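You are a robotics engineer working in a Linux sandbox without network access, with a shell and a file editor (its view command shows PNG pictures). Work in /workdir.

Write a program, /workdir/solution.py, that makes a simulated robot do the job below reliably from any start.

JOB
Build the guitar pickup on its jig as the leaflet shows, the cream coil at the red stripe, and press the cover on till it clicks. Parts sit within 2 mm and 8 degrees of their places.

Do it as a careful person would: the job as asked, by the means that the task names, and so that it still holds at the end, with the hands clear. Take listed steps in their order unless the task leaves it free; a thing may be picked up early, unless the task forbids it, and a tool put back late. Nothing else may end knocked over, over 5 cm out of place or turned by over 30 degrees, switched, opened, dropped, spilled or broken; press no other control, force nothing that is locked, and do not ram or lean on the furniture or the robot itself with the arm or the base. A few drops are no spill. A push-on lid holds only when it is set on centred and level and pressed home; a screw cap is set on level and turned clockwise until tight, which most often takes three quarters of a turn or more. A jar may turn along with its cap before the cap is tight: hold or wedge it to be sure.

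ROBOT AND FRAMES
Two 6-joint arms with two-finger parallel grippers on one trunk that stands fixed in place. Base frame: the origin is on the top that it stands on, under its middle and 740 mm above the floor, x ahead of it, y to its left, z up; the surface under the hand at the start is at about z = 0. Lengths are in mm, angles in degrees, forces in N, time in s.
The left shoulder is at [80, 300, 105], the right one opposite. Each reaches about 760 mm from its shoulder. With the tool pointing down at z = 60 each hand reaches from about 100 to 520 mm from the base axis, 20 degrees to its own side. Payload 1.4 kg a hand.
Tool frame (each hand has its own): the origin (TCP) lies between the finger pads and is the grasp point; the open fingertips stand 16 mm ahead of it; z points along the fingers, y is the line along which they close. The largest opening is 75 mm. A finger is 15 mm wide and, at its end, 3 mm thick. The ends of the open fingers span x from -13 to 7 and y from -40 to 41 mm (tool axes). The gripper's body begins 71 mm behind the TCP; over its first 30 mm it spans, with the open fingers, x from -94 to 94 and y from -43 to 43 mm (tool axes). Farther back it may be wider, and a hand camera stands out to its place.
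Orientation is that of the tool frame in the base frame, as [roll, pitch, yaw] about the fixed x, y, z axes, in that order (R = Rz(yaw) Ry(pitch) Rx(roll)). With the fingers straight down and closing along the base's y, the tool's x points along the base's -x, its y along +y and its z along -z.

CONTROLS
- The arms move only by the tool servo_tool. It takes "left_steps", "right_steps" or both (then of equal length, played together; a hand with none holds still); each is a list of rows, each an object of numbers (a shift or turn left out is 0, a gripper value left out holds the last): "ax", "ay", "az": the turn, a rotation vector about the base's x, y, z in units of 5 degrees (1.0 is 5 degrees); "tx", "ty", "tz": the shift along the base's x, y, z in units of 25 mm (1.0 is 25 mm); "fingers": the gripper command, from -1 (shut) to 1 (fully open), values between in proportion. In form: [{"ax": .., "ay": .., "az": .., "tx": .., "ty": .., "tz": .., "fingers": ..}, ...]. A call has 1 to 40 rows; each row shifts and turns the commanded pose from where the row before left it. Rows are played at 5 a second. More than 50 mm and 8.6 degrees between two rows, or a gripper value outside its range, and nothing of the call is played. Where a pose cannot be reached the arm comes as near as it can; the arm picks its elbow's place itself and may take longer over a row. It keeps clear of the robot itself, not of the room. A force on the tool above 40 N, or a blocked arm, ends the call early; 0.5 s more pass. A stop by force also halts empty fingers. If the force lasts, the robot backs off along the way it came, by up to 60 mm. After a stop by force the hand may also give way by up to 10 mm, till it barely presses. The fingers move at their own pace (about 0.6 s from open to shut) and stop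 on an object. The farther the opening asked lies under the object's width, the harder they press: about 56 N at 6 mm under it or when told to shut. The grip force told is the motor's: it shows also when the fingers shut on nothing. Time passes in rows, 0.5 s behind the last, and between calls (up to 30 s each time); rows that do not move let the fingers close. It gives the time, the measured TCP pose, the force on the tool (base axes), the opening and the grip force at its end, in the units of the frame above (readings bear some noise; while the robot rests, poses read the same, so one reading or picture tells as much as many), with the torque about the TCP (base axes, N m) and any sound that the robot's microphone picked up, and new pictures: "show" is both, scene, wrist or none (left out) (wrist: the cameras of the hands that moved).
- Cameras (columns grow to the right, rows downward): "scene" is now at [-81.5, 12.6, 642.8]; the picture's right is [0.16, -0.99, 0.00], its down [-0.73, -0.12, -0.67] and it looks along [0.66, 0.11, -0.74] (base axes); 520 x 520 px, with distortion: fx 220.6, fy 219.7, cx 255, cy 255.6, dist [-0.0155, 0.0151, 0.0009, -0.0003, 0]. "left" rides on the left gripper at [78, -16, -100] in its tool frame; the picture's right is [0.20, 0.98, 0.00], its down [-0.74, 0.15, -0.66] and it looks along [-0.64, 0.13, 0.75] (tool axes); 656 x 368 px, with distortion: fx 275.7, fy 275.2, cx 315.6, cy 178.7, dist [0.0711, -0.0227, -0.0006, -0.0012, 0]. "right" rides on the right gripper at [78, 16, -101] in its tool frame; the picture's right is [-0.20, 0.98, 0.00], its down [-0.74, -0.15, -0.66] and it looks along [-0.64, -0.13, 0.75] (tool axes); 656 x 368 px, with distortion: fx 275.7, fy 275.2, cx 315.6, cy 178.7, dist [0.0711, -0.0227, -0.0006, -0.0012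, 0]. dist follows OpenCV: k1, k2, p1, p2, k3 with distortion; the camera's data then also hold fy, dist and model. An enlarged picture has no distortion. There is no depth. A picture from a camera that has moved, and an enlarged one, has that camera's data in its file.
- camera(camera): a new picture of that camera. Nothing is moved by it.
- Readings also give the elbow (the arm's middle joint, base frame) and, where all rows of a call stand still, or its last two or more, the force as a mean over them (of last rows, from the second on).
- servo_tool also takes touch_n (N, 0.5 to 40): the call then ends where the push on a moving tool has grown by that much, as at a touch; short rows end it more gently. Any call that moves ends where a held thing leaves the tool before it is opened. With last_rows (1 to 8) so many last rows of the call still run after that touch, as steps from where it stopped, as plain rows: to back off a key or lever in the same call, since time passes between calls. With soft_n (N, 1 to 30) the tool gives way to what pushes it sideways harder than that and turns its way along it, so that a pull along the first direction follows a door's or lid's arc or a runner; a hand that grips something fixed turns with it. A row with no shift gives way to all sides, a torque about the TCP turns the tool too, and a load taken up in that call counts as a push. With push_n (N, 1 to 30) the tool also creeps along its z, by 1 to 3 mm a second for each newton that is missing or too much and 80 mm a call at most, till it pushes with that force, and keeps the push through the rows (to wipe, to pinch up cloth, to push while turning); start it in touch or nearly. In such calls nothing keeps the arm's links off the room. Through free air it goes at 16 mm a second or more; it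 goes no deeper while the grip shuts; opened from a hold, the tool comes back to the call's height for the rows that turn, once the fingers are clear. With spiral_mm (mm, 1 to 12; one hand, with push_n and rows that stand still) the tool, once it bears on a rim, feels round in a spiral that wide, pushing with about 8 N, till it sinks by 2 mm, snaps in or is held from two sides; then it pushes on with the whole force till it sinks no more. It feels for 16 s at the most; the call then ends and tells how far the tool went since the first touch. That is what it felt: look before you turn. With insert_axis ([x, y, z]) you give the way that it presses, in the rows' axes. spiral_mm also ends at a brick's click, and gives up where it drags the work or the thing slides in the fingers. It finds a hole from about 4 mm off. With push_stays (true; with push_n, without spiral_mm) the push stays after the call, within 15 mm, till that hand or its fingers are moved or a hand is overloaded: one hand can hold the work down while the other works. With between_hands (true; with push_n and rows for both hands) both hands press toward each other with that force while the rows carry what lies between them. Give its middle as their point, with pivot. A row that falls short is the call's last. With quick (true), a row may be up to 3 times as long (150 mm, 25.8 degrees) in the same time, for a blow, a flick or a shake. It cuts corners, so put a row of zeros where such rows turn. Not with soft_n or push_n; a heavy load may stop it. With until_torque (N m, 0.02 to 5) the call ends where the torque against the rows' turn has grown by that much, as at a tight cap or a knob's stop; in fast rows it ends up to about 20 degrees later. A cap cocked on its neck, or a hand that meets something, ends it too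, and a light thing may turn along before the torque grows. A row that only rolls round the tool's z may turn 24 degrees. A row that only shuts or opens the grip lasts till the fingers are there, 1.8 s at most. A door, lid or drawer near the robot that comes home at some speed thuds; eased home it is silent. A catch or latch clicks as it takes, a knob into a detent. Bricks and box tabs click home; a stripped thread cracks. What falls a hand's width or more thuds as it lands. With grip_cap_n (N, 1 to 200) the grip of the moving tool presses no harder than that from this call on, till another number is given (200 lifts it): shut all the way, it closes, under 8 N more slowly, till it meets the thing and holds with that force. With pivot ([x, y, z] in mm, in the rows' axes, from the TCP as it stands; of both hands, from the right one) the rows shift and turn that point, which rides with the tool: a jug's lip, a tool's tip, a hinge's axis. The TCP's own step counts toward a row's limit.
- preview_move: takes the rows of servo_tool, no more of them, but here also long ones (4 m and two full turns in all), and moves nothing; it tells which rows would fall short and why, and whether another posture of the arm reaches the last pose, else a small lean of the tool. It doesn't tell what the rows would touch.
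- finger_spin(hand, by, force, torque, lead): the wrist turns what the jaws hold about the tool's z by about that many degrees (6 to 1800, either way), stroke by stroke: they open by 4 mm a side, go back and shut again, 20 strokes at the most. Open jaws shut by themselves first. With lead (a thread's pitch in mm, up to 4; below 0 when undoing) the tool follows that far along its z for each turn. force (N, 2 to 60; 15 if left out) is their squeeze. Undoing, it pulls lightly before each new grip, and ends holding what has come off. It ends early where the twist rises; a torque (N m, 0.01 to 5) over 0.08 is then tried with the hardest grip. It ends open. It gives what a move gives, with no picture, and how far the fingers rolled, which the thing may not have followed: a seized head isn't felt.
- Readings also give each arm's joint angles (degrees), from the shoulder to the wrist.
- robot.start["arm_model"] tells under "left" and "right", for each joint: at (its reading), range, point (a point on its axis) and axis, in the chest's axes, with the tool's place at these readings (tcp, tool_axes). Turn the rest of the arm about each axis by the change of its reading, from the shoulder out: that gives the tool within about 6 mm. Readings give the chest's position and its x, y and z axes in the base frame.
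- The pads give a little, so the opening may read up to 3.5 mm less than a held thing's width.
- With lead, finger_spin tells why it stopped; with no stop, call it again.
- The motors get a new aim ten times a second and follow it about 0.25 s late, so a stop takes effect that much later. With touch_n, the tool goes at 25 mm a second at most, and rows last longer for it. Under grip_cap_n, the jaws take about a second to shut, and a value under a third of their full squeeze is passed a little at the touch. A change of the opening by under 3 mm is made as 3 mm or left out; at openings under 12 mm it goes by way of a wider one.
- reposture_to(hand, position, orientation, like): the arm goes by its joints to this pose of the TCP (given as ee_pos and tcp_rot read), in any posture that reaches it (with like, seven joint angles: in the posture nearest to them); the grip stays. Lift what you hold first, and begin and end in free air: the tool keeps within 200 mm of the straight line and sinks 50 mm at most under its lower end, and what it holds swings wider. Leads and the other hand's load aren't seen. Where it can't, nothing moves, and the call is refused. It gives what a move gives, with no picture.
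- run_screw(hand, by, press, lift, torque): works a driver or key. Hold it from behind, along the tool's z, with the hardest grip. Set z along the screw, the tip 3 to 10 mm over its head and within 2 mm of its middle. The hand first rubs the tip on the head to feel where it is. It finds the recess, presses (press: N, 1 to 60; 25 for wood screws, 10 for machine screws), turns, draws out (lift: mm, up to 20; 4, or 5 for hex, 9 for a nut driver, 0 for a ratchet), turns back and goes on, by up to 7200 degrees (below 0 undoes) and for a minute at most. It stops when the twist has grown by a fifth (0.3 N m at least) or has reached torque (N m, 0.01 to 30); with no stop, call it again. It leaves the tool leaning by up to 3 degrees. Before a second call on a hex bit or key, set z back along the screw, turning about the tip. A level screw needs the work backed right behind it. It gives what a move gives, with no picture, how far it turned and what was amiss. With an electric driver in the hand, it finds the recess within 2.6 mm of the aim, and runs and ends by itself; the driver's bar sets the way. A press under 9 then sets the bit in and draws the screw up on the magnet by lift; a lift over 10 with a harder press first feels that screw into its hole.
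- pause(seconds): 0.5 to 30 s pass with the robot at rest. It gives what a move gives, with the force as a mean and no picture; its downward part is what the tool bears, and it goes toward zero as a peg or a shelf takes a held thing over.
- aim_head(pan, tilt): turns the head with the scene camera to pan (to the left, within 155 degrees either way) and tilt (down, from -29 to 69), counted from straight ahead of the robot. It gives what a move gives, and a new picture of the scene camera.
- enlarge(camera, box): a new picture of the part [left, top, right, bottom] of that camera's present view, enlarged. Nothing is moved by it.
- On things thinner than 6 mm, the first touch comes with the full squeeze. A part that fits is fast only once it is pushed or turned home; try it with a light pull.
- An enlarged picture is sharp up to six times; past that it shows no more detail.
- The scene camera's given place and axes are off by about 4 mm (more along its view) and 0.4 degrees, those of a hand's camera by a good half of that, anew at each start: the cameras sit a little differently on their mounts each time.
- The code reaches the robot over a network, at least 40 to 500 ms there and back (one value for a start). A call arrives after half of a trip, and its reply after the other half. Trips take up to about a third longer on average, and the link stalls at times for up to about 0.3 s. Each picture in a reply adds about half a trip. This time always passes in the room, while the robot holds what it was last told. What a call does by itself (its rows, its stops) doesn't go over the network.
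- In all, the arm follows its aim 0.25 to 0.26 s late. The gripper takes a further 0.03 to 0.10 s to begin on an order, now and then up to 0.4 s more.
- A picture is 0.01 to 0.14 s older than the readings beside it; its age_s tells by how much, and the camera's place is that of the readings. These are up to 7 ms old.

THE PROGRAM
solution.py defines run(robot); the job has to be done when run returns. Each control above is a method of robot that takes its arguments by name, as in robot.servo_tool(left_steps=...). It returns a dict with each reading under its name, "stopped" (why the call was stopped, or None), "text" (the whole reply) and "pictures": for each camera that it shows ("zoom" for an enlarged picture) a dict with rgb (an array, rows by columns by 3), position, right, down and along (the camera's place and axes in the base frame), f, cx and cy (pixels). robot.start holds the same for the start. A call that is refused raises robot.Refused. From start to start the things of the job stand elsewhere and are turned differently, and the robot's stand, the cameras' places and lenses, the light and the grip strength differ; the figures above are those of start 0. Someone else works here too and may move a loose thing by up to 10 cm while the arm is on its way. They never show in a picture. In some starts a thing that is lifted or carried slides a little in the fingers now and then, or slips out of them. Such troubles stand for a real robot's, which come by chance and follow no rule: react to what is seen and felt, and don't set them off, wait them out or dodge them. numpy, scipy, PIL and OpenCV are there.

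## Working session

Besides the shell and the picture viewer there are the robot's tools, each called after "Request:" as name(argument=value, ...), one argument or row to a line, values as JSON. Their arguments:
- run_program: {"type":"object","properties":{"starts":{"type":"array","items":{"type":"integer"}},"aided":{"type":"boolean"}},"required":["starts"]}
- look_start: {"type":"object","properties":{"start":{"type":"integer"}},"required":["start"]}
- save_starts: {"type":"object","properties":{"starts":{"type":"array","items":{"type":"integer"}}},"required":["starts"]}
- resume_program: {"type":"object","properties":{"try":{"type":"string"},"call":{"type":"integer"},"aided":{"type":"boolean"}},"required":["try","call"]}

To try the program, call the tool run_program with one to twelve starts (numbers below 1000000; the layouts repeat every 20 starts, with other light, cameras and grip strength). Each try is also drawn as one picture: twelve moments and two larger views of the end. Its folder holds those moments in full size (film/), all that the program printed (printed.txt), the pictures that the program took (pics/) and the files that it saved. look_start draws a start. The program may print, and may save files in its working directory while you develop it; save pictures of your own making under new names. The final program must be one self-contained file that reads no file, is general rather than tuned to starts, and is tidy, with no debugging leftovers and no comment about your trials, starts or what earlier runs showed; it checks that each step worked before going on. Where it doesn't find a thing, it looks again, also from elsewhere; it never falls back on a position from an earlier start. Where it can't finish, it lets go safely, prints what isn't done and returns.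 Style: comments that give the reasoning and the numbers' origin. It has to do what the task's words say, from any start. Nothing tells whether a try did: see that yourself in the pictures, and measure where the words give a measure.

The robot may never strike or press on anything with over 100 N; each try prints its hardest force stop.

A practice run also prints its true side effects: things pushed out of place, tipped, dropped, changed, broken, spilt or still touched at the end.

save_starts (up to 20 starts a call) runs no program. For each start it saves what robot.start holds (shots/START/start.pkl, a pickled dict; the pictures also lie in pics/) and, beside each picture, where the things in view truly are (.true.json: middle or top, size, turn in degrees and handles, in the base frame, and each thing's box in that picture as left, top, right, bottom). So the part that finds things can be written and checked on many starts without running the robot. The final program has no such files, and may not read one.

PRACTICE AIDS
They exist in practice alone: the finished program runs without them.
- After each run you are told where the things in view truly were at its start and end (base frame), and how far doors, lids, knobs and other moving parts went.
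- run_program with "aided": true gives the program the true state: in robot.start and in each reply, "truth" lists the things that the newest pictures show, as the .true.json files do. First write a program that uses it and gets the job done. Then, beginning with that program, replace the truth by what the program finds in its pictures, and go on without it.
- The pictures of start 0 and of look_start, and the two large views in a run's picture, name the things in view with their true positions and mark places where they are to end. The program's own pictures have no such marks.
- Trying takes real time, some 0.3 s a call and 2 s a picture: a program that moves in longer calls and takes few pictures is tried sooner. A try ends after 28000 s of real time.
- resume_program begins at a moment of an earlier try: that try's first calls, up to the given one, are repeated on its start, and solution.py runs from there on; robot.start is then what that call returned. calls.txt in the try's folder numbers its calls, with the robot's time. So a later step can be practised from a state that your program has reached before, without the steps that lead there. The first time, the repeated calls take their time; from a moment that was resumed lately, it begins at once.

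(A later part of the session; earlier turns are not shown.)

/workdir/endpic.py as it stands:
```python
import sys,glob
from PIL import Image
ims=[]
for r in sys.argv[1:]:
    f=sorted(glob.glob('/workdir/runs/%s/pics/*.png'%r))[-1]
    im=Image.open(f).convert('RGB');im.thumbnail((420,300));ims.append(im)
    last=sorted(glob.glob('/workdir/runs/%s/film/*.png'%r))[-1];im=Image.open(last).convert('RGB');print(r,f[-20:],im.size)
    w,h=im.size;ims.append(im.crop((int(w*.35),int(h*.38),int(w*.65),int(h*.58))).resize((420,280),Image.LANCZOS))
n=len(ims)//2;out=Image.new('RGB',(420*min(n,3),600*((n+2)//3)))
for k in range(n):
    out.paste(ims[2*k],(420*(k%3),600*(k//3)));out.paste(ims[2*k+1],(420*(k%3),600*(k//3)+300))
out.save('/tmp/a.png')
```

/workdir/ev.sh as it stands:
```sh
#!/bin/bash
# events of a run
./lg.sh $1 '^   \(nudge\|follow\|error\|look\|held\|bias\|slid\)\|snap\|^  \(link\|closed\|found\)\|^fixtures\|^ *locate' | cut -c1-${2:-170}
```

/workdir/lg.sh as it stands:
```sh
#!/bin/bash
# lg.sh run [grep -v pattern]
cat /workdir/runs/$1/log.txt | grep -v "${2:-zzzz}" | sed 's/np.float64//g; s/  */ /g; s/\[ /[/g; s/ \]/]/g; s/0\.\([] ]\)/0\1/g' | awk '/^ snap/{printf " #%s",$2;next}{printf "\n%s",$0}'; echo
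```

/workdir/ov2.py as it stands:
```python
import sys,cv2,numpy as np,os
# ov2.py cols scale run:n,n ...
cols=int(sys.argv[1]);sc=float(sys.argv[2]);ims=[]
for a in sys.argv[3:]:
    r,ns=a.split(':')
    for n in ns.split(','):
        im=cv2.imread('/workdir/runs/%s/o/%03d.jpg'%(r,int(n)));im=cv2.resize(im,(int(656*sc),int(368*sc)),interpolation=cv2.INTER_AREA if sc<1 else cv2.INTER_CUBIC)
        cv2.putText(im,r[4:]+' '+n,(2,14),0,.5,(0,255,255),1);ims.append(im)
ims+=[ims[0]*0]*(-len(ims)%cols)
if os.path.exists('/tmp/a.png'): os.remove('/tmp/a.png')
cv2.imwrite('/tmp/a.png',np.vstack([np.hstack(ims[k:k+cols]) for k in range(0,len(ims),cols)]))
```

Request:
run_program(
  starts=[61,22,33,34,38,28],
)

```text
start 61: the program ran to its end; ended at 1349 s after 747 calls; force stops 0; side effects: none; picture: runs/038_start61/film.png
truly, at the start (base frame, mm): pickup baseplate middle [350.0, 225.0, 29.0], turned -90.0 degrees; bar magnet middle [350.0, 140.0, 23.0], turned -90.0 degrees; maple spacer middle [300.0, 140.0, 23.0], turned -90.0 degrees; maple spacer middle [255.0, 140.0, 23.0], turned -90.0 degrees; cream coil bobbin middle [222.0, 152.0, 18.0], turned 107.0 degrees; black coil bobbin middle [404.0, 96.0, 14.0], turned -169.0 degrees; silver pole piece middle [360.0, -323.0, 9.0], turned -135.0 degrees; silver pole piece middle [401.0, -144.0, 9.0], turned -148.0 degrees; gold pole piece middle [388.0, -294.0, 21.0], turned 80.0 degrees; open pickup cover middle [400.0, -217.0, 20.0], turned 40.0 degrees; red mini plug middle [374.0, 312.0, 5.0], turned 90.0 degrees; red mini plug middle [374.0, 348.0, 5.0], turned 90.0 degrees; red harness lead middle [449.0, 330.0, 2.0]; blue mini plug middle [374.0, -352.0, 5.0], turned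 90.0 degrees; red mini plug middle [374.0, 382.0, 5.0], turned 90.0 degrees; blue harness lead middle [449.0, -370.0, 2.0]
truly, at the end (base frame, mm): pickup baseplate middle [300.0, -20.0, 33.0], turned -90.0 degrees; cream coil bobbin middle [291.0, -20.0, 45.0], turned 90.0 degrees; black coil bobbin middle [309.0, -20.0, 45.0], turned -90.0 degrees; silver pole piece middle [291.0, 5.0, 42.0], turned -144.0 degrees; silver pole piece middle [291.0, -25.0, 42.0], turned -178.0 degrees; silver pole piece middle [291.0, -35.0, 42.0], turned -56.0 degrees; silver pole piece middle [291.0, -45.0, 42.0], turned 148.0 degrees; silver pole piece middle [291.0, -15.0, 42.0], turned -135.0 degrees; silver pole piece middle [291.0, -5.0, 42.0], turned -48.0 degrees; gold pole piece middle [309.0, -25.0, 42.0], turned 23.0 degrees; gold pole piece middle [309.0, 5.0, 42.0], turned -13.0 degrees; gold pole piece middle [309.0, -5.0, 42.0], turned 122.0 degrees; gold pole piece middle [309.0, -45.0, 42.0], turned -86.0 degrees; gold pole piece middle [309.0, -15.0, 42.0], turned 57.0 degrees; gold pole piece middle [309.0, -35.0, 42.0], turned -135.0 degrees; open pickup cover middle [300.0, -20.0, 42.0], turned 89.0 degrees
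Trouble: the fingers do not come down round the part.
The pickup is built.

start 22: the program ran to its end; ended at 1044 s after 627 calls; force stops 0; side effects: none; picture: runs/038_start22/film.png
truly, at the start (base frame, mm): pickup baseplate middle [304.0, 320.0, 29.0], turned -93.0 degrees; bar magnet middle [299.0, 235.0, 23.0], turned -93.0 degrees; maple spacer middle [249.0, 238.0, 23.0], turned -93.0 degrees; maple spacer middle [204.0, 241.0, 23.0], turned -93.0 degrees; cream coil bobbin middle [234.0, 338.0, 18.0], turned -55.0 degrees; black coil bobbin middle [154.0, 326.0, 9.0], turned -97.0 degrees; open pickup cover middle [354.0, -143.0, 19.0], turned 148.0 degrees; blue harness lead middle [399.0, -270.0, 2.0]; blue harness lead middle [399.0, -340.0, 2.0]; blue mini plug middle [324.0, -288.0, 5.0], turned 90.0 degrees; blue mini plug middle [324.0, -322.0, 5.0], turned 90.0 degrees; blue mini plug middle [324.0, -252.0, 5.0], turned 90.0 degrees; blue mini plug middle [324.0, -358.0, 5.0], turned 90.0 degrees; blue harness lead middle [399.0, -410.0, 2.0]; blue mini plug middle [324.0, -392.0, 5.0], turned 90.0 degrees; coil parts board middle [257.0, 283.0, 14.0], turned -93.0 degrees
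truly, at the end (base frame, mm): pickup baseplate middle [250.0, 80.0, 33.0], turned 90.0 degrees; cream coil bobbin middle [241.0, 80.0, 45.0], turned -90.0 degrees; black coil bobbin middle [259.0, 80.0, 45.0], turned 90.0 degrees; silver pole piece middle [241.0, 55.0, 42.0], turned 134.0 degrees; silver pole piece middle [241.0, 75.0, 42.0], turned 134.0 degrees; silver pole piece middle [241.0, 85.0, 42.0], turned 54.0 degrees; silver pole piece middle [241.0, 105.0, 42.0], turned -25.0 degrees; silver pole piece middle [241.0, 65.0, 42.0], turned -38.0 degrees; silver pole piece middle [241.0, 95.0, 42.0], turned 33.0 degrees; gold pole piece middle [259.0, 65.0, 42.0], turned -87.0 degrees; gold pole piece middle [259.0, 85.0, 42.0], turned 153.0 degrees; gold pole piece middle [259.0, 95.0, 42.0], turned 155.0 degrees; gold pole piece middle [259.0, 75.0, 42.0], turned -136.0 degrees; gold pole piece middle [259.0, 55.0, 42.0], turned -106.0 degrees; gold pole piece middle [259.0, 105.0, 42.0], turned 133.0 degrees; open pickup cover middle [250.0, 80.0, 42.0], turned -90.0 degrees
The pickup is built.

start 33: the program ran to its end; ended at 1075 s after 754 calls; force stops 0; side effects: none; picture: runs/038_start33/film.png
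truly, at the start (base frame, mm): pickup baseplate middle [360.0, 307.0, 29.0], turned -101.0 degrees; bar magnet middle [345.0, 223.0, 23.0], turned -101.0 degrees; maple spacer middle [296.0, 232.0, 23.0], turned -101.0 degrees; maple spacer middle [252.0, 240.0, 23.0], turned -101.0 degrees; cream coil bobbin middle [221.0, 339.0, 14.0], turned 29.0 degrees; black coil bobbin middle [311.0, 382.0, 15.0], turned -69.0 degrees; silver pole piece middle [353.0, -226.0, 9.0], turned -4.0 degrees; silver pole piece middle [394.0, -215.0, 9.0], turned 157.0 degrees; gold pole piece middle [400.0, -83.0, 9.0], turned -151.0 degrees; open pickup cover middle [353.0, -125.0, 22.0], turned -90.0 degrees; blue mini plug middle [374.0, -288.0, 5.0], turned 90.0 degrees; blue mini plug middle [374.0, -322.0, 5.0], turned 90.0 degrees; blue mini plug middle [374.0, -252.0, 5.0], turned 90.0 degrees; blue harness lead middle [449.0, -270.0, 2.0]; blue mini plug middle [374.0, -358.0, 5.0], turned 90.0 degrees; coil parts board middle [309.0, 276.0, 14.0], turned -101.0 degrees
truly, at the end (base frame, mm): pickup baseplate middle [300.0, 80.0, 33.0], turned 90.0 degrees; bar magnet middle [300.0, 80.0, 36.0], turned -90.0 degrees; cream coil bobbin middle [291.0, 80.0, 45.0], turned 90.0 degrees; black coil bobbin middle [309.0, 80.0, 45.0], turned -90.0 degrees; silver pole piece middle [291.0, 95.0, 42.0], turned -136.0 degrees; silver pole piece middle [291.0, 105.0, 42.0], turned 109.0 degrees; silver pole piece middle [291.0, 55.0, 42.0], turned -35.0 degrees; silver pole piece middle [291.0, 85.0, 42.0], turned -54.0 degrees; silver pole piece middle [291.0, 75.0, 42.0], turned -174.0 degrees; silver pole piece middle [291.0, 65.0, 42.0], turned -141.0 degrees; gold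 pole piece middle [309.0, 105.0, 42.0], turned 18.0 degrees; gold pole piece middle [309.0, 55.0, 42.0], turned -127.0 degrees; gold pole piece middle [309.0, 65.0, 42.0], turned 162.0 degrees; gold pole piece middle [309.0, 85.0, 42.0], turned -130.0 degrees; gold pole piece middle [309.0, 95.0, 42.0], turned -49.0 degrees; gold pole piece middle [309.0, 75.0, 42.0], turned -13.0 degrees
Trouble: the fingers have not closed on the part.
The pickup is built.

start 34: the program ran to its end; ended at 2148 s after 1385 calls; force stops 0; side effects: none; picture: runs/038_start34/film.png
truly, at the start (base frame, mm): pickup baseplate middle [350.0, 225.0, 29.0], turned -90.0 degrees; bar magnet middle [350.0, 140.0, 23.0], turned -90.0 degrees; maple spacer middle [300.0, 140.0, 23.0], turned -90.0 degrees; maple spacer middle [255.0, 140.0, 23.0], turned -90.0 degrees; cream coil bobbin middle [233.0, 274.0, 18.0], turned -45.0 degrees; black coil bobbin middle [297.0, 225.0, 18.0], turned -90.0 degrees; silver pole piece middle [385.0, -202.0, 21.0], turned 108.0 degrees; silver pole piece middle [400.0, -286.0, 2.0], turned -102.0 degrees; silver pole piece middle [372.0, -139.0, 21.0], turned 98.0 degrees; silver pole piece middle [390.0, -116.0, 9.0], turned 113.0 degrees; silver pole piece middle [394.0, -142.0, 9.0], turned 108.0 degrees; gold pole piece middle [392.0, -323.0, 9.0], turned -109.0 degrees; gold pole piece middle [389.0, -166.0, 21.0], turned 173.0 degrees; open pickup cover middle [338.0, -308.0, 22.0], turned -102.0 degrees; red mini plug middle [374.0, 312.0, 5.0], turned 90.0 degrees; red mini plug middle [374.0, 348.0, 5.0], turned 90.0 degrees
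truly, at the end (base frame, mm): pickup baseplate middle [300.0, -21.0, 33.0], turned -90.0 degrees; cream coil bobbin middle [291.0, -21.0, 45.0], turned -90.0 degrees; black coil bobbin middle [309.0, -21.0, 45.0], turned -90.0 degrees; silver pole piece middle [291.0, 4.0, 42.0], turned 158.0 degrees; silver pole piece middle [291.0, -46.0, 42.0], turned -152.0 degrees; silver pole piece middle [291.0, -6.0, 42.0], turned -12.0 degrees; silver pole piece middle [291.0, -16.0, 42.0], turned 109.0 degrees; silver pole piece middle [291.0, -36.0, 42.0], turned 16.0 degrees; silver pole piece middle [291.0, -26.0, 42.0], turned 58.0 degrees; gold pole piece middle [309.0, -35.0, 42.0], turned -30.0 degrees; gold pole piece middle [309.0, -46.0, 42.0], turned -76.0 degrees; gold pole piece middle [309.0, 4.0, 42.0], turned 102.0 degrees; gold pole piece middle [309.0, -6.0, 42.0], turned 84.0 degrees; gold pole piece middle [309.0, -26.0, 42.0], turned -17.0 degrees; gold pole piece middle [309.0, -16.0, 42.0], turned 166.0 degrees; open pickup cover middle [300.0, -21.0, 42.0], turned -90.0 degrees
Trouble: stopped in row 6 (left hand): the held thing left the tool; the commanded pose is now the measured one.
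Trouble: the arm has not followed.
Trouble: the part does not come over its place.
Trouble: the fingers do not come down round the part.
Trouble: the fingers do not come down round the part.
Trouble: the fingers have not closed on the part.
Trouble: the arm has not followed.
Trouble: the jig or a board is not where it was.
Trouble: the part is not to be seen in its place.
The pickup is built.

start 38: the program ran to its end; ended at 1113 s after 711 calls; force stops 0; side effects: none; picture: runs/038_start38/film.png
truly, at the start (base frame, mm): pickup baseplate middle [361.0, 221.0, 29.0], turned -93.0 degrees; bar magnet middle [356.0, 136.0, 23.0], turned -93.0 degrees; maple spacer middle [306.0, 139.0, 23.0], turned -93.0 degrees; maple spacer middle [261.0, 142.0, 23.0], turned -93.0 degrees; cream coil bobbin middle [238.0, 292.0, 15.0], turned 89.0 degrees; black coil bobbin middle [210.0, 86.0, 6.0], turned 92.0 degrees; silver pole piece middle [380.0, -142.0, 21.0], turned 161.0 degrees; silver pole piece middle [353.0, -275.0, 21.0], turned 33.0 degrees; silver pole piece middle [388.0, -331.0, 9.0], turned 129.0 degrees; gold pole piece middle [364.0, -306.0, 21.0], turned 6.0 degrees; open pickup cover middle [404.0, -177.0, 18.0], turned 179.0 degrees; red mini plug middle [374.0, 312.0, 5.0], turned 90.0 degrees; red mini plug middle [374.0, 348.0, 5.0], turned 90.0 degrees; red harness lead middle [449.0, 330.0, 2.0]; blue mini plug middle [374.0, -352.0, 5.0], turned 90.0 degrees; red mini plug middle [374.0, 382.0, 5.0], turned 90.0 degrees
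truly, at the end (base frame, mm): pickup baseplate middle [300.0, -20.0, 33.0], turned -90.0 degrees; bar magnet middle [300.0, -20.0, 36.0], turned -91.0 degrees; cream coil bobbin middle [291.0, -20.0, 45.0], turned -90.0 degrees; black coil bobbin middle [309.0, -20.0, 45.0], turned 90.0 degrees; silver pole piece middle [291.0, -45.0, 42.0], turned 172.0 degrees; silver pole piece middle [291.0, -15.0, 42.0], turned -105.0 degrees; silver pole piece middle [291.0, -25.0, 42.0], turned 177.0 degrees; silver pole piece middle [291.0, 5.0, 42.0], turned -130.0 degrees; silver pole piece middle [291.0, -5.0, 42.0], turned 81.0 degrees; silver pole piece middle [291.0, -35.0, 42.0], turned 175.0 degrees; gold pole piece middle [309.0, 5.0, 42.0], turned 104.0 degrees; gold pole piece middle [309.0, -15.0, 42.0], turned -119.0 degrees; gold pole piece middle [309.0, -35.0, 42.0], turned 178.0 degrees; gold pole piece middle [309.0, -25.0, 42.0], turned 163.0 degrees; gold pole piece middle [309.0, -5.0, 42.0], turned 40.0 degrees; gold pole piece middle [309.0, -45.0, 42.0], turned 74.0 degrees
Trouble: the jig or a board is not where it was.
The pickup is built.

start 28: the program ran to its end; ended at 1225 s after 744 calls; force stops 0; side effects: none; picture: runs/038_start28/film.png
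truly, at the start (base frame, mm): pickup baseplate middle [357.0, 307.0, 29.0], turned -100.0 degrees; bar magnet middle [343.0, 223.0, 23.0], turned -100.0 degrees; maple spacer middle [294.0, 232.0, 23.0], turned -100.0 degrees; maple spacer middle [250.0, 239.0, 23.0], turned -100.0 degrees; cream coil bobbin middle [391.0, 187.0, 12.0], turned 102.0 degrees; black coil bobbin middle [313.0, 367.0, 18.0], turned 77.0 degrees; gold pole piece middle [394.0, -123.0, 9.0], turned -4.0 degrees; open pickup cover middle [379.0, -178.0, 22.0], turned 78.0 degrees; blue mini plug middle [374.0, -288.0, 5.0], turned 90.0 degrees; blue mini plug middle [374.0, -322.0, 5.0], turned 90.0 degrees; blue mini plug middle [374.0, -252.0, 5.0], turned 90.0 degrees; blue harness lead middle [449.0, -270.0, 2.0]; blue mini plug middle [374.0, -358.0, 5.0], turned 90.0 degrees; blue harness lead middle [449.0, -340.0, 2.0]; coil parts board middle [306.0, 275.0, 14.0], turned -100.0 degrees; blue mini plug middle [374.0, -392.0, 5.0], turned 90.0 degrees
truly, at the end (base frame, mm): pickup baseplate middle [300.0, 80.0, 33.0], turned 90.0 degrees; bar magnet middle [300.0, 80.0, 36.0], turned -90.0 degrees; cream coil bobbin middle [291.0, 80.0, 45.0], turned 90.0 degrees; black coil bobbin middle [309.0, 80.0, 45.0], turned 90.0 degrees; silver pole piece middle [291.0, 105.0, 42.0], turned 89.0 degrees; silver pole piece middle [291.0, 75.0, 42.0], turned -107.0 degrees; silver pole piece middle [291.0, 85.0, 42.0], turned 81.0 degrees; silver pole piece middle [291.0, 65.0, 42.0], turned 127.0 degrees; silver pole piece middle [291.0, 55.0, 42.0], turned 137.0 degrees; silver pole piece middle [291.0, 95.0, 42.0], turned 134.0 degrees; gold pole piece middle [309.0, 85.0,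 42.0], turned -23.0 degrees; gold pole piece middle [309.0, 65.0, 42.0], turned 135.0 degrees; gold pole piece middle [309.0, 55.0, 42.0], turned 60.0 degrees; gold pole piece middle [309.0, 105.0, 42.0], turned 165.0 degrees; gold pole piece middle [309.0, 95.0, 42.0], turned -55.0 degrees; gold pole piece middle [309.0, 75.0, 42.0], turned 69.0 degrees
Trouble: the fingers have not closed on the part.
The pickup is built.
```

```bash
cd /workdir; ./ev.sh 038_start34 135 | grep -av "^MAP\|filling\|revised\|^mount\|PLACED \[-\?0" | sed -e 's/ cpu.*//' -e 's/ tool \[.*//' | awk 'NR>8' | head -130
```

```text
REPLAN
== 0 baseplate try 3 call 46 t 102.1
grip baseplate [375.76 214.83 25.3] [-0 0.45 0.89] True left cost 5.9 68.0 75.0
== 1 magnet try 0 call 73 t 141.8
grip magnet [350.08 140.55 22.92] [0 0 1.] True left cost 0.0 12.3 19.3
== 2 spacer try 0 call 102 t 179.0
grip spacer [255.06 140.75 22.92] [0 0 1.] True left cost 0.0 4.0 11.0
== 3 spacer try 0 call 125 t 209.9
grip spacer [300.04 140.69 22.92] [0 0 1.] True left cost 0.0 4.0 11.0
== 4 cream coil try 0 call 152 t 244.7
grip bobbin [233.61 274.91 17.51] [-0 0 1.] True left cost 0.0 66.7 73.7
== 5 black coil try 0 call 173 t 280.2
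grip bobbin [297.29 225.6 17.69] [-0 -0.01 1.] True left cost 0.0 66.7 73.7
== 6 silver pole try 0 call 197 t 312.8
grip pole [384.01 -201.59 21.] [-0 -0 1.] True right cost 0.0 4.76 11.76
== 7 silver pole try 0 call 244 t 371.3
grip pole [215.03 -164.88 9.] [-0 0 1.] True right cost 0.6 4.76 11.76
 POOR jig 0.32/217 pole_board 0.35/351 coil_board 0.56/169 baseplate 0.32/119 bobbin 0.32/317 bobbin 0.47/194
== 8 silver pole try 0 call 281 t 417.1
grip pole [389.35 -115.62 9.] [-0 0 1.] True right cost 0.0 4.76 11.76
 SLID
ASTRAY [51.42 47.04 47.46 82.49 87.16 9.53] [0.16 0.54 -0.39 -5.21 0.35 -0.07] 70.48762753329146
TROUBLE the arm has not followed call 304 
== 8 silver pole try 1 call 304 t 461.7
ASIDE [220 -20 9.3] [0 0 1.]
FIXTURE MOVED [1.19 0.48 0 -0 -0 -0.62]
== 8 silver pole try 2 call 385 t 551.9
grip pole [373.74 -138.95 21.01] [-0 -0 1.] True right cost 0.0 4.76 11.76
== 9 silver pole try 0 call 419 t 593.3
grip pole [393.2 -141.42 9.] [-0 -0 1.] True right cost 0.6 4.76 11.76
== 10 silver pole try 0 call 443 t 628.1
NO GRIP; inspecting [400.47 -155.09 2.38]
== 10 silver pole try 1 call 446 t 634.1
grip pole [394.74 -281.02 9.] [0 0 1.] True right cost 0.0 4.76 11.76
== 10 silver pole try 2 call 449 t 638.5
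SEARCH 0 40
NO GRIP; inspecting [217.69 -9.71 2.38]
== 10 silver pole try 3 call 464 t 666.7
grip pole [217.7 -9.81 2.39] [-0 1. 0] True right cost 4.2 4.76 11.76
LENIENT 0.8
 SLID
TROUBLE the part does not come over its place call 551 
== 10 silver pole try 4 call 551 t 792.9
ASIDE [220 -20 2.68] [0 1. 0]
== 10 silver pole try 5 call 587 t 855.6
grip pole [313.91 -125.88 9.] [0 -0 1.] True right cost 1.4 4.76 11.76
== 10 silver pole try 6 call 590 t 865.8
NO GRIP; inspecting [307.99 -325.62 14.1]
== 10 silver pole try 7 call 594 t 874.7
SEARCH 0 40
NO GRIP; inspecting [214.9 -24.58 2.38]
== 10 silver pole try 8 call 609 t 906.2
grip pole [215.52 -24.82 2.39] [0 1. 0] True right cost 4.8 4.76 11.76
== 11 silver pole try 0 call 645 t 962.6
NO GRIP; inspecting [246.04 -234.4 22.59]
== 11 silver pole try 1 call 648 t 969.0
NO GRIP; inspecting [472.26 -53.09 2.38]
== 11 silver pole try 2 call 651 t 975.3
NO GRIP; inspecting [478.1 -199.51 2.38]
== 11 silver pole try 3 call 654 t 980.6
NO GRIP; inspecting [465.55 114.64 2.38]
== 11 silver pole try 4 call 658 t 994.6
SEARCH 0 40
grip pole [390.39 -279.55 9.] [-0 0 1.] True right cost 0.6 4.76 11.76
REPLAN
== 11 silver pole try 5 call 673 t 1017.6
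grip pole [398.44 -284.65 2.4] [-0.97 0.26 0] False right cost 0.0 4.76 11.76
AGAIN
AGAIN
AGAIN
TROUBLE the fingers do not come down round the part call 742 
== 11 silver pole try 6 call 742 t 1095.3
== 11 silver pole try 7 call 754 t 1101.1
NO GRIP; inspecting [397.68 -284.24 2.51]
== 11 silver pole try 8 call 757 t 1119.4
grip pole [398.49 -284.14 2.44] [-0.98 0.22 0] False right cost 0.0 4.76 11.76
AGAIN
AGAIN
AGAIN
TROUBLE the fingers do not come down round the part call 819 
== 11 silver pole try 9 call 819 t 1203.5
== 11 silver pole try 10 call 831 t 1209.5
NO GRIP; inspecting [397.84 -284.35 2.46]
== 11 silver pole try 11 call 834 t 1226.6
grip pole [397.8 -287.22 2.37] [-0.97 0.26 -0] False right cost 3.0 4.76 11.76
TROUBLE the fingers have not closed on the part call 846 
== 11 silver pole try 12 call 846 t 1248.5
== 11 silver pole try 13 call 858 t 1255.0
SEARCH 1 40
SWEEP [304.49 -223.79 15.] [('gold', array([322.51, -194.1 , 21.]), (0.77)), ('gold', array([321.98, -173.06, 21.01]), (0.64))]
SEARCH 2 40
SWEEP [204.49 -223.79 15.] []
SEARCH 3 40
SWEEP [304.49 -123.79 15.] [('gold', array([321.77, -172.87, 21.]), (0.75)), ('gold', array([323.68, -132.8 , 14.39]), (0.66))]
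SEARCH 4 40
SWEEP [404.49 -223.79 15.] [('gold', array([400.84, -166.25, 2.38]), (0.65))]
SEARCH 5 40
SWEEP [304.49 -323.79 15.] [('gold', array([271.6 , -323.98, 8.99]), (0.69))]
SEARCH 6 40
SWEEP [304.49 -23.79 15.] []
SEARCH 7 40
SWEEP [204.49 -123.79 15.] []
SEARCH 8 40
SWEEP [404.49 -123.79 15.] [('gold', array([400.36, -165.46, 2.38]), (0.63))]
SEARCH 9 40
SWEEP [204.49 -323.79 15.] []
SEARCH 10 40
SWEEP [404.49 -323.79 15.] [('gold', array([389.74, -321.92, 9.]), (0.59))]
SEARCH 11 40
SWEEP [204.49 -23.79 15.] []
SEARCH 12 40
SWEEP [104.49 -223.79 15.] [('silver', array([79.3 , -243.92, 9.]), (0.47))]
grip pole [79.3 -243.92 9.] [0 -0 1.] False left cost 4.2 4.76 11.76
ASTRAY [70.94 50.28 54.67 65.71 55.22 103.15] [-2.6 -3. -1.57 6.84 0.52 -3.65] 25.190210637381114
TROUBLE the arm has not followed call 900 
== 11 silver pole try 14 call 900 t 1369.3
FOLDED [0, -4, -16, -61]
== 11 silver pole try 15 call 913 t 1379.9
SEARCH 13 40
SWEEP [504.49 -223.79 15.] []
SEARCH 14 40
SWEEP [304.49 -423.79 15.] []
SEARCH 15 40
SWEEP [404.49 -23.79 15.] []
SEARCH 16 40
SEARCH 17 40
SEARCH 18 40
SWEEP [504.49 -323.79 15.] []
SEARCH 19 40
SWEEP [504.49 -123.79 15.] []
```

```bash
cd /workdir; python3 endpic.py 038_start33 038_start38 038_start28 >/dev/null; grep -ac "HEARD.*snap" runs/038_*/log.txt; grep -ac RESYNC runs/038_*/log.txt; grep -ah "   follow" runs/038_*/log.txt | tr -d '[]' | awk '{m=0;for(i=2;i<=7;i++){v=$i<0?-$i:$i;if(v>m)m=v}; h[int(m*2)/2]++} END{for(k in h)print k,h[k]}' | sort -n | tr '\n' ';'
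```

```text
runs/038_start22/log.txt:1
runs/038_start28/log.txt:1
runs/038_start33/log.txt:1
runs/038_start34/log.txt:1
runs/038_start38/log.txt:1
runs/038_start61/log.txt:1
runs/038_start22/log.txt:0
runs/038_start28/log.txt:0
runs/038_start33/log.txt:0
runs/038_start34/log.txt:0
runs/038_start38/log.txt:0
runs/038_start61/log.txt:0
0 69;0.5 321;1 66;1.5 6;2 2;
```

View /tmp/a.png

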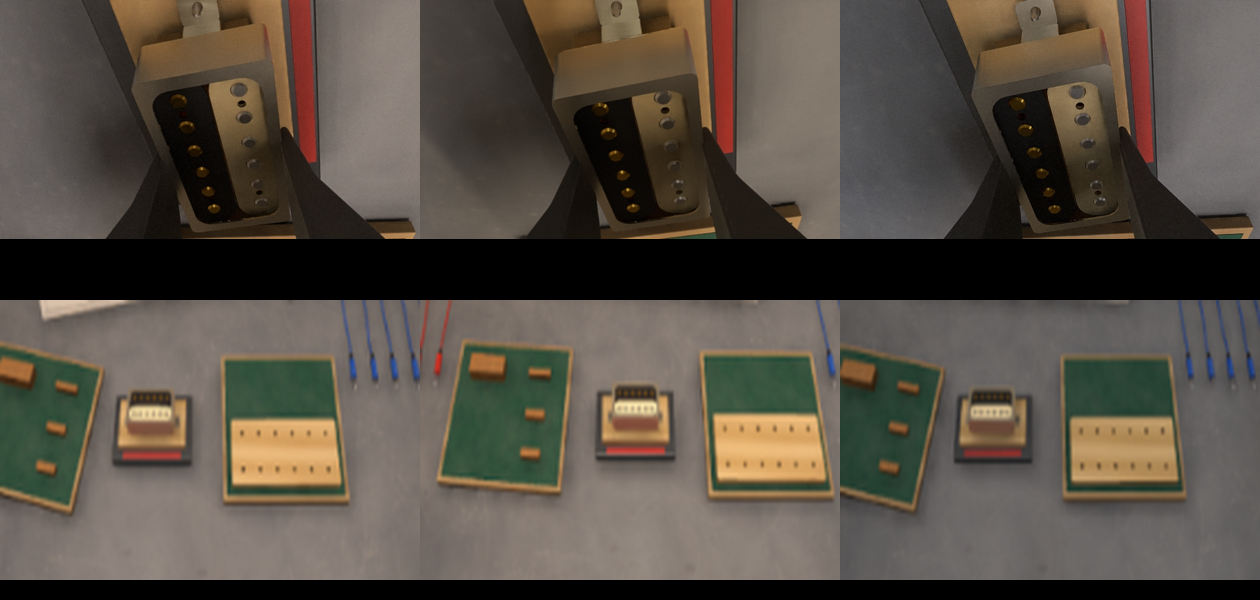

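```bash
cd /workdir; ./ev.sh 038_start34 135 | grep -av "^MAP\|filling\|revised\|^mount\|PLACED \[-\?0\|SEARCH [0-9]* 40\|SWEEP.*\[\]" | sed -e 's/ cpu.*//' -e 's/ tool \[.*//' | awk '/== 11 silver pole try 15/,/== 13 gold/' | head -30; awk '/== 11 silver pole try 5 /,/== 11 silver pole try 6 /' runs/038_start34/log.txt | grep -av "bias \|look\|follow" | cut -c1-140 | head -60
```

```text
== 11 silver pole try 15 call 913 t 1379.9
FOLDED [-2, 54]
 POOR coil_board 0.13/202
 POOR coil_board 0.21/211
TROUBLE the jig or a board is not where it was call 953 
== 11 silver pole try 16 call 953 t 1462.8
== 11 silver pole try 17 call 965 t 1470.4
grip pole [394.05 -281.09 8.99] [0 -0 1.] True right cost 0.0 4.76 11.76
REPLAN
== 11 silver pole try 18 call 1016 t 1563.6
grip pole [398.46 -286.23 2.39] [0.97 -0.26 -0] False right cost 3.0 4.76 11.76
ASIDE [210 40 2.68] [0 1. 0]
== 11 silver pole try 19 call 1040 t 1619.6
NO GRIP; inspecting [209.9 39.69 2.38]
== 11 silver pole try 20 call 1044 t 1640.5
grip pole [208.42 38.92 2.39] [-0 1. 0] True right cost 4.8 4.76 11.76
== 12 gold pole try 0 call 1082 t 1704.8
grip pole [322.28 -193.89 21.01] [0 -0 1.] True right cost 0.0 4.76 11.76
== 13 gold pole try 0 call 1106 t 1736.7
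== 11 silver pole try 5 call 673 t 1017.6 cpu 204
grip pole [ 398.44 -284.65    2.4 ] [-0.97  0.26  0.  ] False right cost 0.0 4.76 11.76 tool [ 0.2   0.98  0.    0.   -0.   -1.  ]
      snap 274
      snap 275
   error [ 0.96 -2.76 -0.07 -0.78 -0.47] h 72.2 miss 3.26
   nudge [ 0.   10.86  0.   -0.18  0.87  0.  ] got [-0.15 10.64  1.02 -0.22  1.68  0.19]
   error [ 4.57  3.41  1.62 -0.86 -0.14] h 7.3 miss 6.34
   nudge [ 0.   -1.87  0.    0.    0.    0.  ] got [ 0.12 -1.42 -0.17  0.1  -0.07 -0.02]
   error [ 4.28  2.53  1.55 -0.91 -0.28] h 15.9 miss 5.52
      snap 276
   error [ 5.34  0.17  1.81 -2.14 -0.26] h 21.2 miss 5.94
   nudge [ 0.    0.    0.   -1.13  0.    0.  ] got [-0.05 -0.09  0.16 -1.   -0.04 -0.01]
   error [ 1.36  0.18  1.73 -1.05 -0.2 ] h 20.5 miss 1.53
   nudge [ 0.    1.56  0.   -0.29  0.    0.  ] got [ 0.02  1.74  0.08 -0.46 -0.   -0.04]
   error [-0.4   0.02  1.71 -0.56 -0.26] h 10.2 miss 0.72
      snap 277
   error [-0.91 -0.2   1.7  -0.79 -0.52] h 10.3 miss 1.06
   nudge [0.   0.   0.   0.19 0.   0.  ] got [-0.08 -0.06  0.09  0.58 -0.04 -0.05]
   error [ 2.27  0.29  1.68 -1.49 -0.5 ] h 10.7 miss 2.56
      snap 278
   error [ 2.   -0.1   1.65 -1.49 -0.65] h 10.7 miss 2.25
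   nudge [ 0.    0.    0.   -0.43  0.    0.  ] got [ 0.14 -0.01  0.06 -0.64 -0.04  0.13]
   error [-0.72 -1.26  1.6  -0.78 -0.64] h 10.1 miss 1.64
      snap 279
   error [-0.9  -0.34  1.56 -0.86 -0.87] h 10.3 miss 1.15
   nudge [0.   0.   0.   0.19 0.   0.  ] got [-0.04 -0.05  0.09  0.61 -0.01  0.04]
   error [ 2.38 -0.06  1.56 -1.59 -0.8 ] h 10.7 miss 2.67
      snap 280
   error [ 2.09 -0.14  1.53 -1.46 -0.91] h 10.8 miss 2.36
   nudge [ 0.    0.    0.   -0.45  0.    0.  ] got [ 0.01 -0.04  0.06 -0.54 -0.07  0.02]
   error [-0.16 -0.49  1.45 -0.87 -0.88] h 10.5 miss 0.72
      snap 281
   error [-0.52 -0.2   1.48 -0.85 -1.12] h 10.3 miss 0.82
   nudge [0.   1.75 0.   0.   0.   0.  ] got [-0.    1.36  0.04  0.08  0.01  0.08]
   nudge [0.   0.47 0.   0.   0.   0.  ] got [ 0.08  0.03 -0.04  0.01 -0.   -0.02]
   nudge [-0.    0.47  0.    0.    0.    0.  ] got [-0.04  0.19 -0.21  0.21 -0.06 -0.04]
   nudge [0.   0.44 0.   0.   0.   0.  ] got [ 0.13  0.08 -0.13  0.08  0.41  0.03]
   nudge [-0.    0.44  0.    0.    0.    0.  ] got [-0.14  0.05 -0.05  0.07 -0.44 -0.04]
   nudge [0.   0.44 0.   0.   0.   0.  ] got [ 0.   -0.04  0.07 -0.05 -0.1   0.  ]
      snap 282
   nudge [0.   0.56 0.   0.   0.   0.  ] got [-0.11 -0.    0.05  0.06  0.   -0.12]
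   nudge [0.   0.54 0.   0.   0.   0.  ] got [-0.    0.03 -0.02 -0.01 -0.   -0.  ]
   nudge [0.   0.52 0.   0.   0.   0.  ] got [ 0.19 -0.01  0.09 -0.08  0.01  0.09]
   nudge [0.   0.47 0.   0.   0.   0.  ] got [-0.05 -0.03  0.03  0.01  0.    0.05]
   nudge [0.   0.49 0.   0.   0.   0.  ] got [-0.14  0.25 -0.42  0.36 -0.06 -0.04]
   nudge [0.   0.54 0.   0.   0.   0.  ] got [ 0.08 -0.01  0.04 -0.03 -0.   -0.02]
   error [-0.19 -0.24  1.32 -1.43 -0.96] h 2.9 miss 0.32
AGAIN
   nudge [ 0.   -1.65  0.    0.    0.    0.  ] got [ 0.06 -1.48 -0.21 -0.28  0.08  0.02]
   error [-2.48 -0.43  1.4  -1.03 -1.  ] h 11.8 miss 2.83
   nudge [ 0.   -1.04  0.    0.    0.    0.  ] got [ 0.01 -0.86  0.18 -0.26 -0.02 -0.02]
   error [-2.88 -0.53  1.37 -0.8  -1.02] h 15.9 miss 3.29
   nudge [0.   0.81 0.   0.6  0.12 0.  ] got [-0.08  0.95  0.02  0.57  0.25 -0.04]
   error [-0.14  0.87  1.63 -1.45 -0.99] h 10.8 miss 1.09
      snap 283
   error [-0.32  0.32  1.61 -1.53 -0.85] h 10.5 miss 0.89
   nudge [0.   1.78 0.   0.   0.   0.  ] got [ 0.05  1.18  0.3  -0.14 -0.01 -0.03]
   nudge [0.   0.49 0.   0.   0.   0.  ] got [ 0.  0. -0. -0.  0.  0.]
   nudge [0.   0.49 0.   0.   0.   0.  ] got [ 0.03  0.   -0.    0.    0.    0.03]
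   nudge [0.   0.49 0.   0.   0.   0.  ] got [ 0.02  0.03 -0.01  0.07 -0.03  0.02]
```

```bash
cd /workdir; python3 ov2.py 3 0.62 038_start34:274,275,279,281,282,283 | tail -1
```

```text
(no output)
```

View /tmp/a.png

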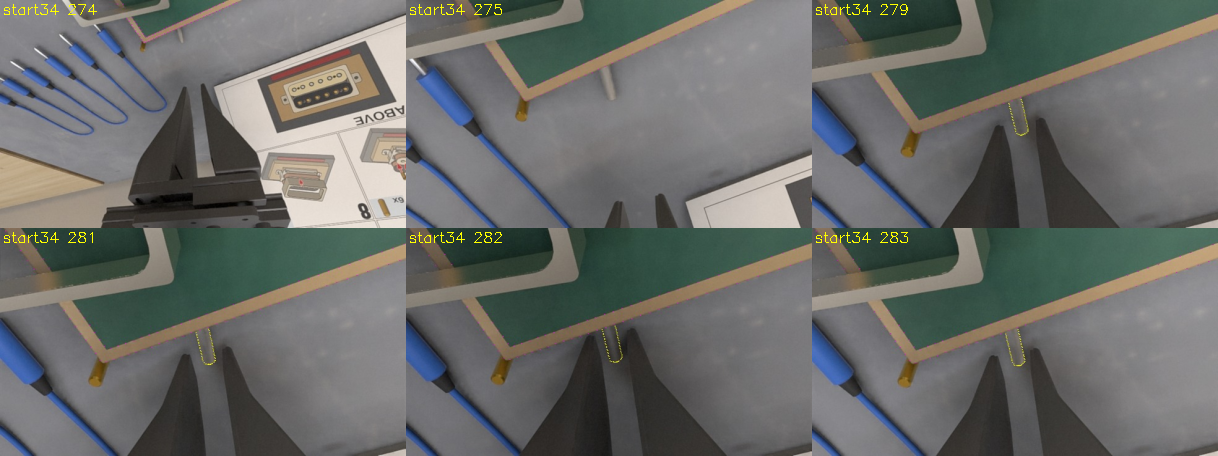

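```bash
cd /workdir; for f in runs/03[3-8]_*/log.txt; do awk -v f=$f '/^grip/{g=$0} /error/{e=$0} /^AGAIN/{sub(/ True.*| False.*/,"",g); sub(/.*\] h/,"h",e); print substr(f,7,10), substr(g,6,62), e}' $f; done | sed 's/  */ /g' | head -50; grep -n "def robot_parts" -A8 dev/src/g_find.py | head -3; grep -a -A4 "TROUBLE the fingers have not closed" runs/038_start{33,28}/log.txt | grep -av "follow" | cut -c1-120;  grep -a -B3 "TROUBLE the fingers have not closed" runs/038_start{33,28}/log.txt | cut -c1-140
```

```text
33_start2/ bobbin [160.8 81.05 8.65] [0. 1. 0.] h 6.6 miss 3.41
33_start2/ bobbin [160.8 81.05 8.65] [0. 1. 0.] h 4.6 miss 0.44
33_start2/ bobbin [160.8 81.05 8.65] [0. 1. 0.] h 4.0 miss 0.70
33_start2/ pole [169.51 72.06 2.38] [0. 1. 0.] h 0.4 miss 1.10
33_start2/ pole [ 418.67 -289.34 9.01] [-0. 0. 1.] h 13.6 miss 0.98
33_start2/ pole [ 418.67 -289.34 9.01] [-0. 0. 1.] h 10.7 miss 1.52
33_start2/ pole [ 150.96 -481.43 9. ] [0. 0. 1.] h 0.7 miss 2.43
34_start2/ bobbin [156.1 322.49 8.69] [-0. 1. 0.] h 0.4 miss 1.19
34_start2/ bobbin [160.75 80.2 8.65] [0. 1. 0.] h 0.2 miss 1.08
34_start2/ cover [ 355.13 -146.91 18.35] [0.19 0.11 0.97] h -1.3 miss 1.07
34_start6/ pole [ 321.69 -423.71 9. ] [-0. 0. 1.] h 1.3 miss 2.01
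35_start11 pole [ 196.97 -253.62 2.38] [-0. 1. 0.] h 5.1 miss 8.67
35_start11 pole [ 196.97 -253.62 2.38] [-0. 1. 0.] h 9.5 miss 8.10
35_start11 pole [ 196.97 -253.62 2.38] [-0. 1. 0.] h 5.9 miss 8.37
35_start11 pole [ 197.05 -253.61 2.4 ] [0. 1. 0.] h 1.3 miss 1.21
35_start13 bobbin [312.24 377.53 14.42] [-0.27 0.15 0.95] h 1.7 miss 1.16
35_start18 bobbin [234.06 292.03 15.02] [-0.29 0.02 0.96] h 1.2 miss 1.28
36_start26 spacer [ 345.54 -109.21 1.99] [0. 1. 0.] h 4.3 miss 0.34
36_start26 spacer [ 345.54 -109.21 1.99] [0. 1. 0.] h 4.1 miss 0.21
36_start26 spacer [ 345.54 -109.21 1.99] [0. 1. 0.] h 4.0 miss 0.45
36_start26 spacer [ 345.81 -109.55 2.02] [0. 1. 0.] h 4.3 miss 0.33
36_start26 spacer [ 345.81 -109.55 2.02] [0. 1. 0.] h 4.3 miss 0.27
36_start26 spacer [ 345.81 -109.55 2.02] [0. 1. 0.] h 4.6 miss 0.83
37_start20 pole [ 303.07 -208.7 21. ] [ 0. -0. 1.] h 1.3 miss 1.06
37_start30 pole [ 297.11 -429.95 2.38] [ 0. 1. -0.] h 10.5 miss 0.49
37_start30 pole [ 297.11 -429.95 2.38] [ 0. 1. -0.] h 10.9 miss 0.49
37_start30 pole [ 297.11 -429.95 2.38] [ 0. 1. -0.] h 10.9 miss 0.52
37_start36 magnet [307.36 92.08 22.91] [0. 0. 1.] h 0.5 miss 1.01
37_start46 pole [ 364.75 -221.25 2.38] [-0. 1. 0.] h 1.0 miss 1.02
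38_start28 pole [213.93 -74.59 8.99] [ 0. -0. 1.] h -0.3 miss 1.12
38_start33 pole [ 217.79 -112.05 9. ] [-0. -0. 1.] h -1.0 miss 1.08
38_start34 pole [ 398.44 -284.65 2.4 ] [-0.97 0.26 0. ] h 2.9 miss 0.32
38_start34 pole [ 398.44 -284.65 2.4 ] [-0.97 0.26 0. ] h 3.2 miss 0.47
38_start34 pole [ 398.44 -284.65 2.4 ] [-0.97 0.26 0. ] h 3.0 miss 0.30
38_start34 pole [ 398.49 -284.14 2.44] [-0.98 0.22 0. ] h 3.4 miss 0.31
38_start34 pole [ 398.49 -284.14 2.44] [-0.98 0.22 0. ] h 3.5 miss 0.31
38_start34 pole [ 398.49 -284.14 2.44] [-0.98 0.22 0. ] h 3.5 miss 0.31
38_start61 pole [ 442.23 -207.53 2.38] [ 0. 1. -0.] h 12.2 miss 0.86
38_start61 pole [ 442.23 -207.53 2.38] [ 0. 1. -0.] h 10.1 miss 0.62
38_start61 pole [ 442.23 -207.53 2.38] [ 0. 1. -0.] h 9.4 miss 0.55
376:def robot_parts():
377-    """What else the scene camera sees of the parked robot: upper arms, the foot plates' holes, the mast's foot."""
378-    shape = Shape(9).body(circle(60, 0, *MAST), circle(60, 1, *MAST), weight=0)
runs/038_start33/log.txt:TROUBLE the fingers have not closed on the part call 320 
runs/038_start33/log.txt-== 10 silver pole try 1 call 320 t 427.1 cpu 59
runs/038_start33/log.txt-fixtures jig 0.75/212 pole_board 0.94/447 coil_board 0.79/364 [-0.   -0.    5.91  0.18  0.11 -0
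runs/038_start33/log.txt-MAP co 0.72 pog0.80 pog0.76 pog0.72 pog0.68 pog0.59 pog0.55 pos0.51 pos0.46 pos0.36 pos0.41
--
runs/038_start28/log.txt:TROUBLE the fingers have not closed on the part call 352 
runs/038_start28/log.txt-== 10 silver pole try 1 call 352 t 570.9 cpu 69
runs/038_start28/log.txt-fixtures jig 0.81/215 pole_board 0.94/447 coil_board 0.80/364 [ 0.    0.    2.73 -0.04  0.16  0
runs/038_start28/log.txt-MAP co 0.78 pog0.82 pog0.80 pog0.71 pog0.67 pog0.62 pos0.60 pog0.50 pos0.43 pos0.41
runs/038_start33/log.txt-      snap 141
runs/038_start33/log.txt-   error [ 0.53 -0.02  0.23 -1.07 -0.02] h 1.5 miss 0.21
runs/038_start33/log.txt-  closed 0.0 4.76
runs/038_start33/log.txt:TROUBLE the fingers have not closed on the part call 320 
--
runs/038_start28/log.txt-      snap 152
runs/038_start28/log.txt-   error [-1.03 -1.25 -0.66  0.33  0.38] h -0.6 miss 0.65
runs/038_start28/log.txt-  closed 0.0 4.76
runs/038_start28/log.txt:TROUBLE the fingers have not closed on the part call 352 
```

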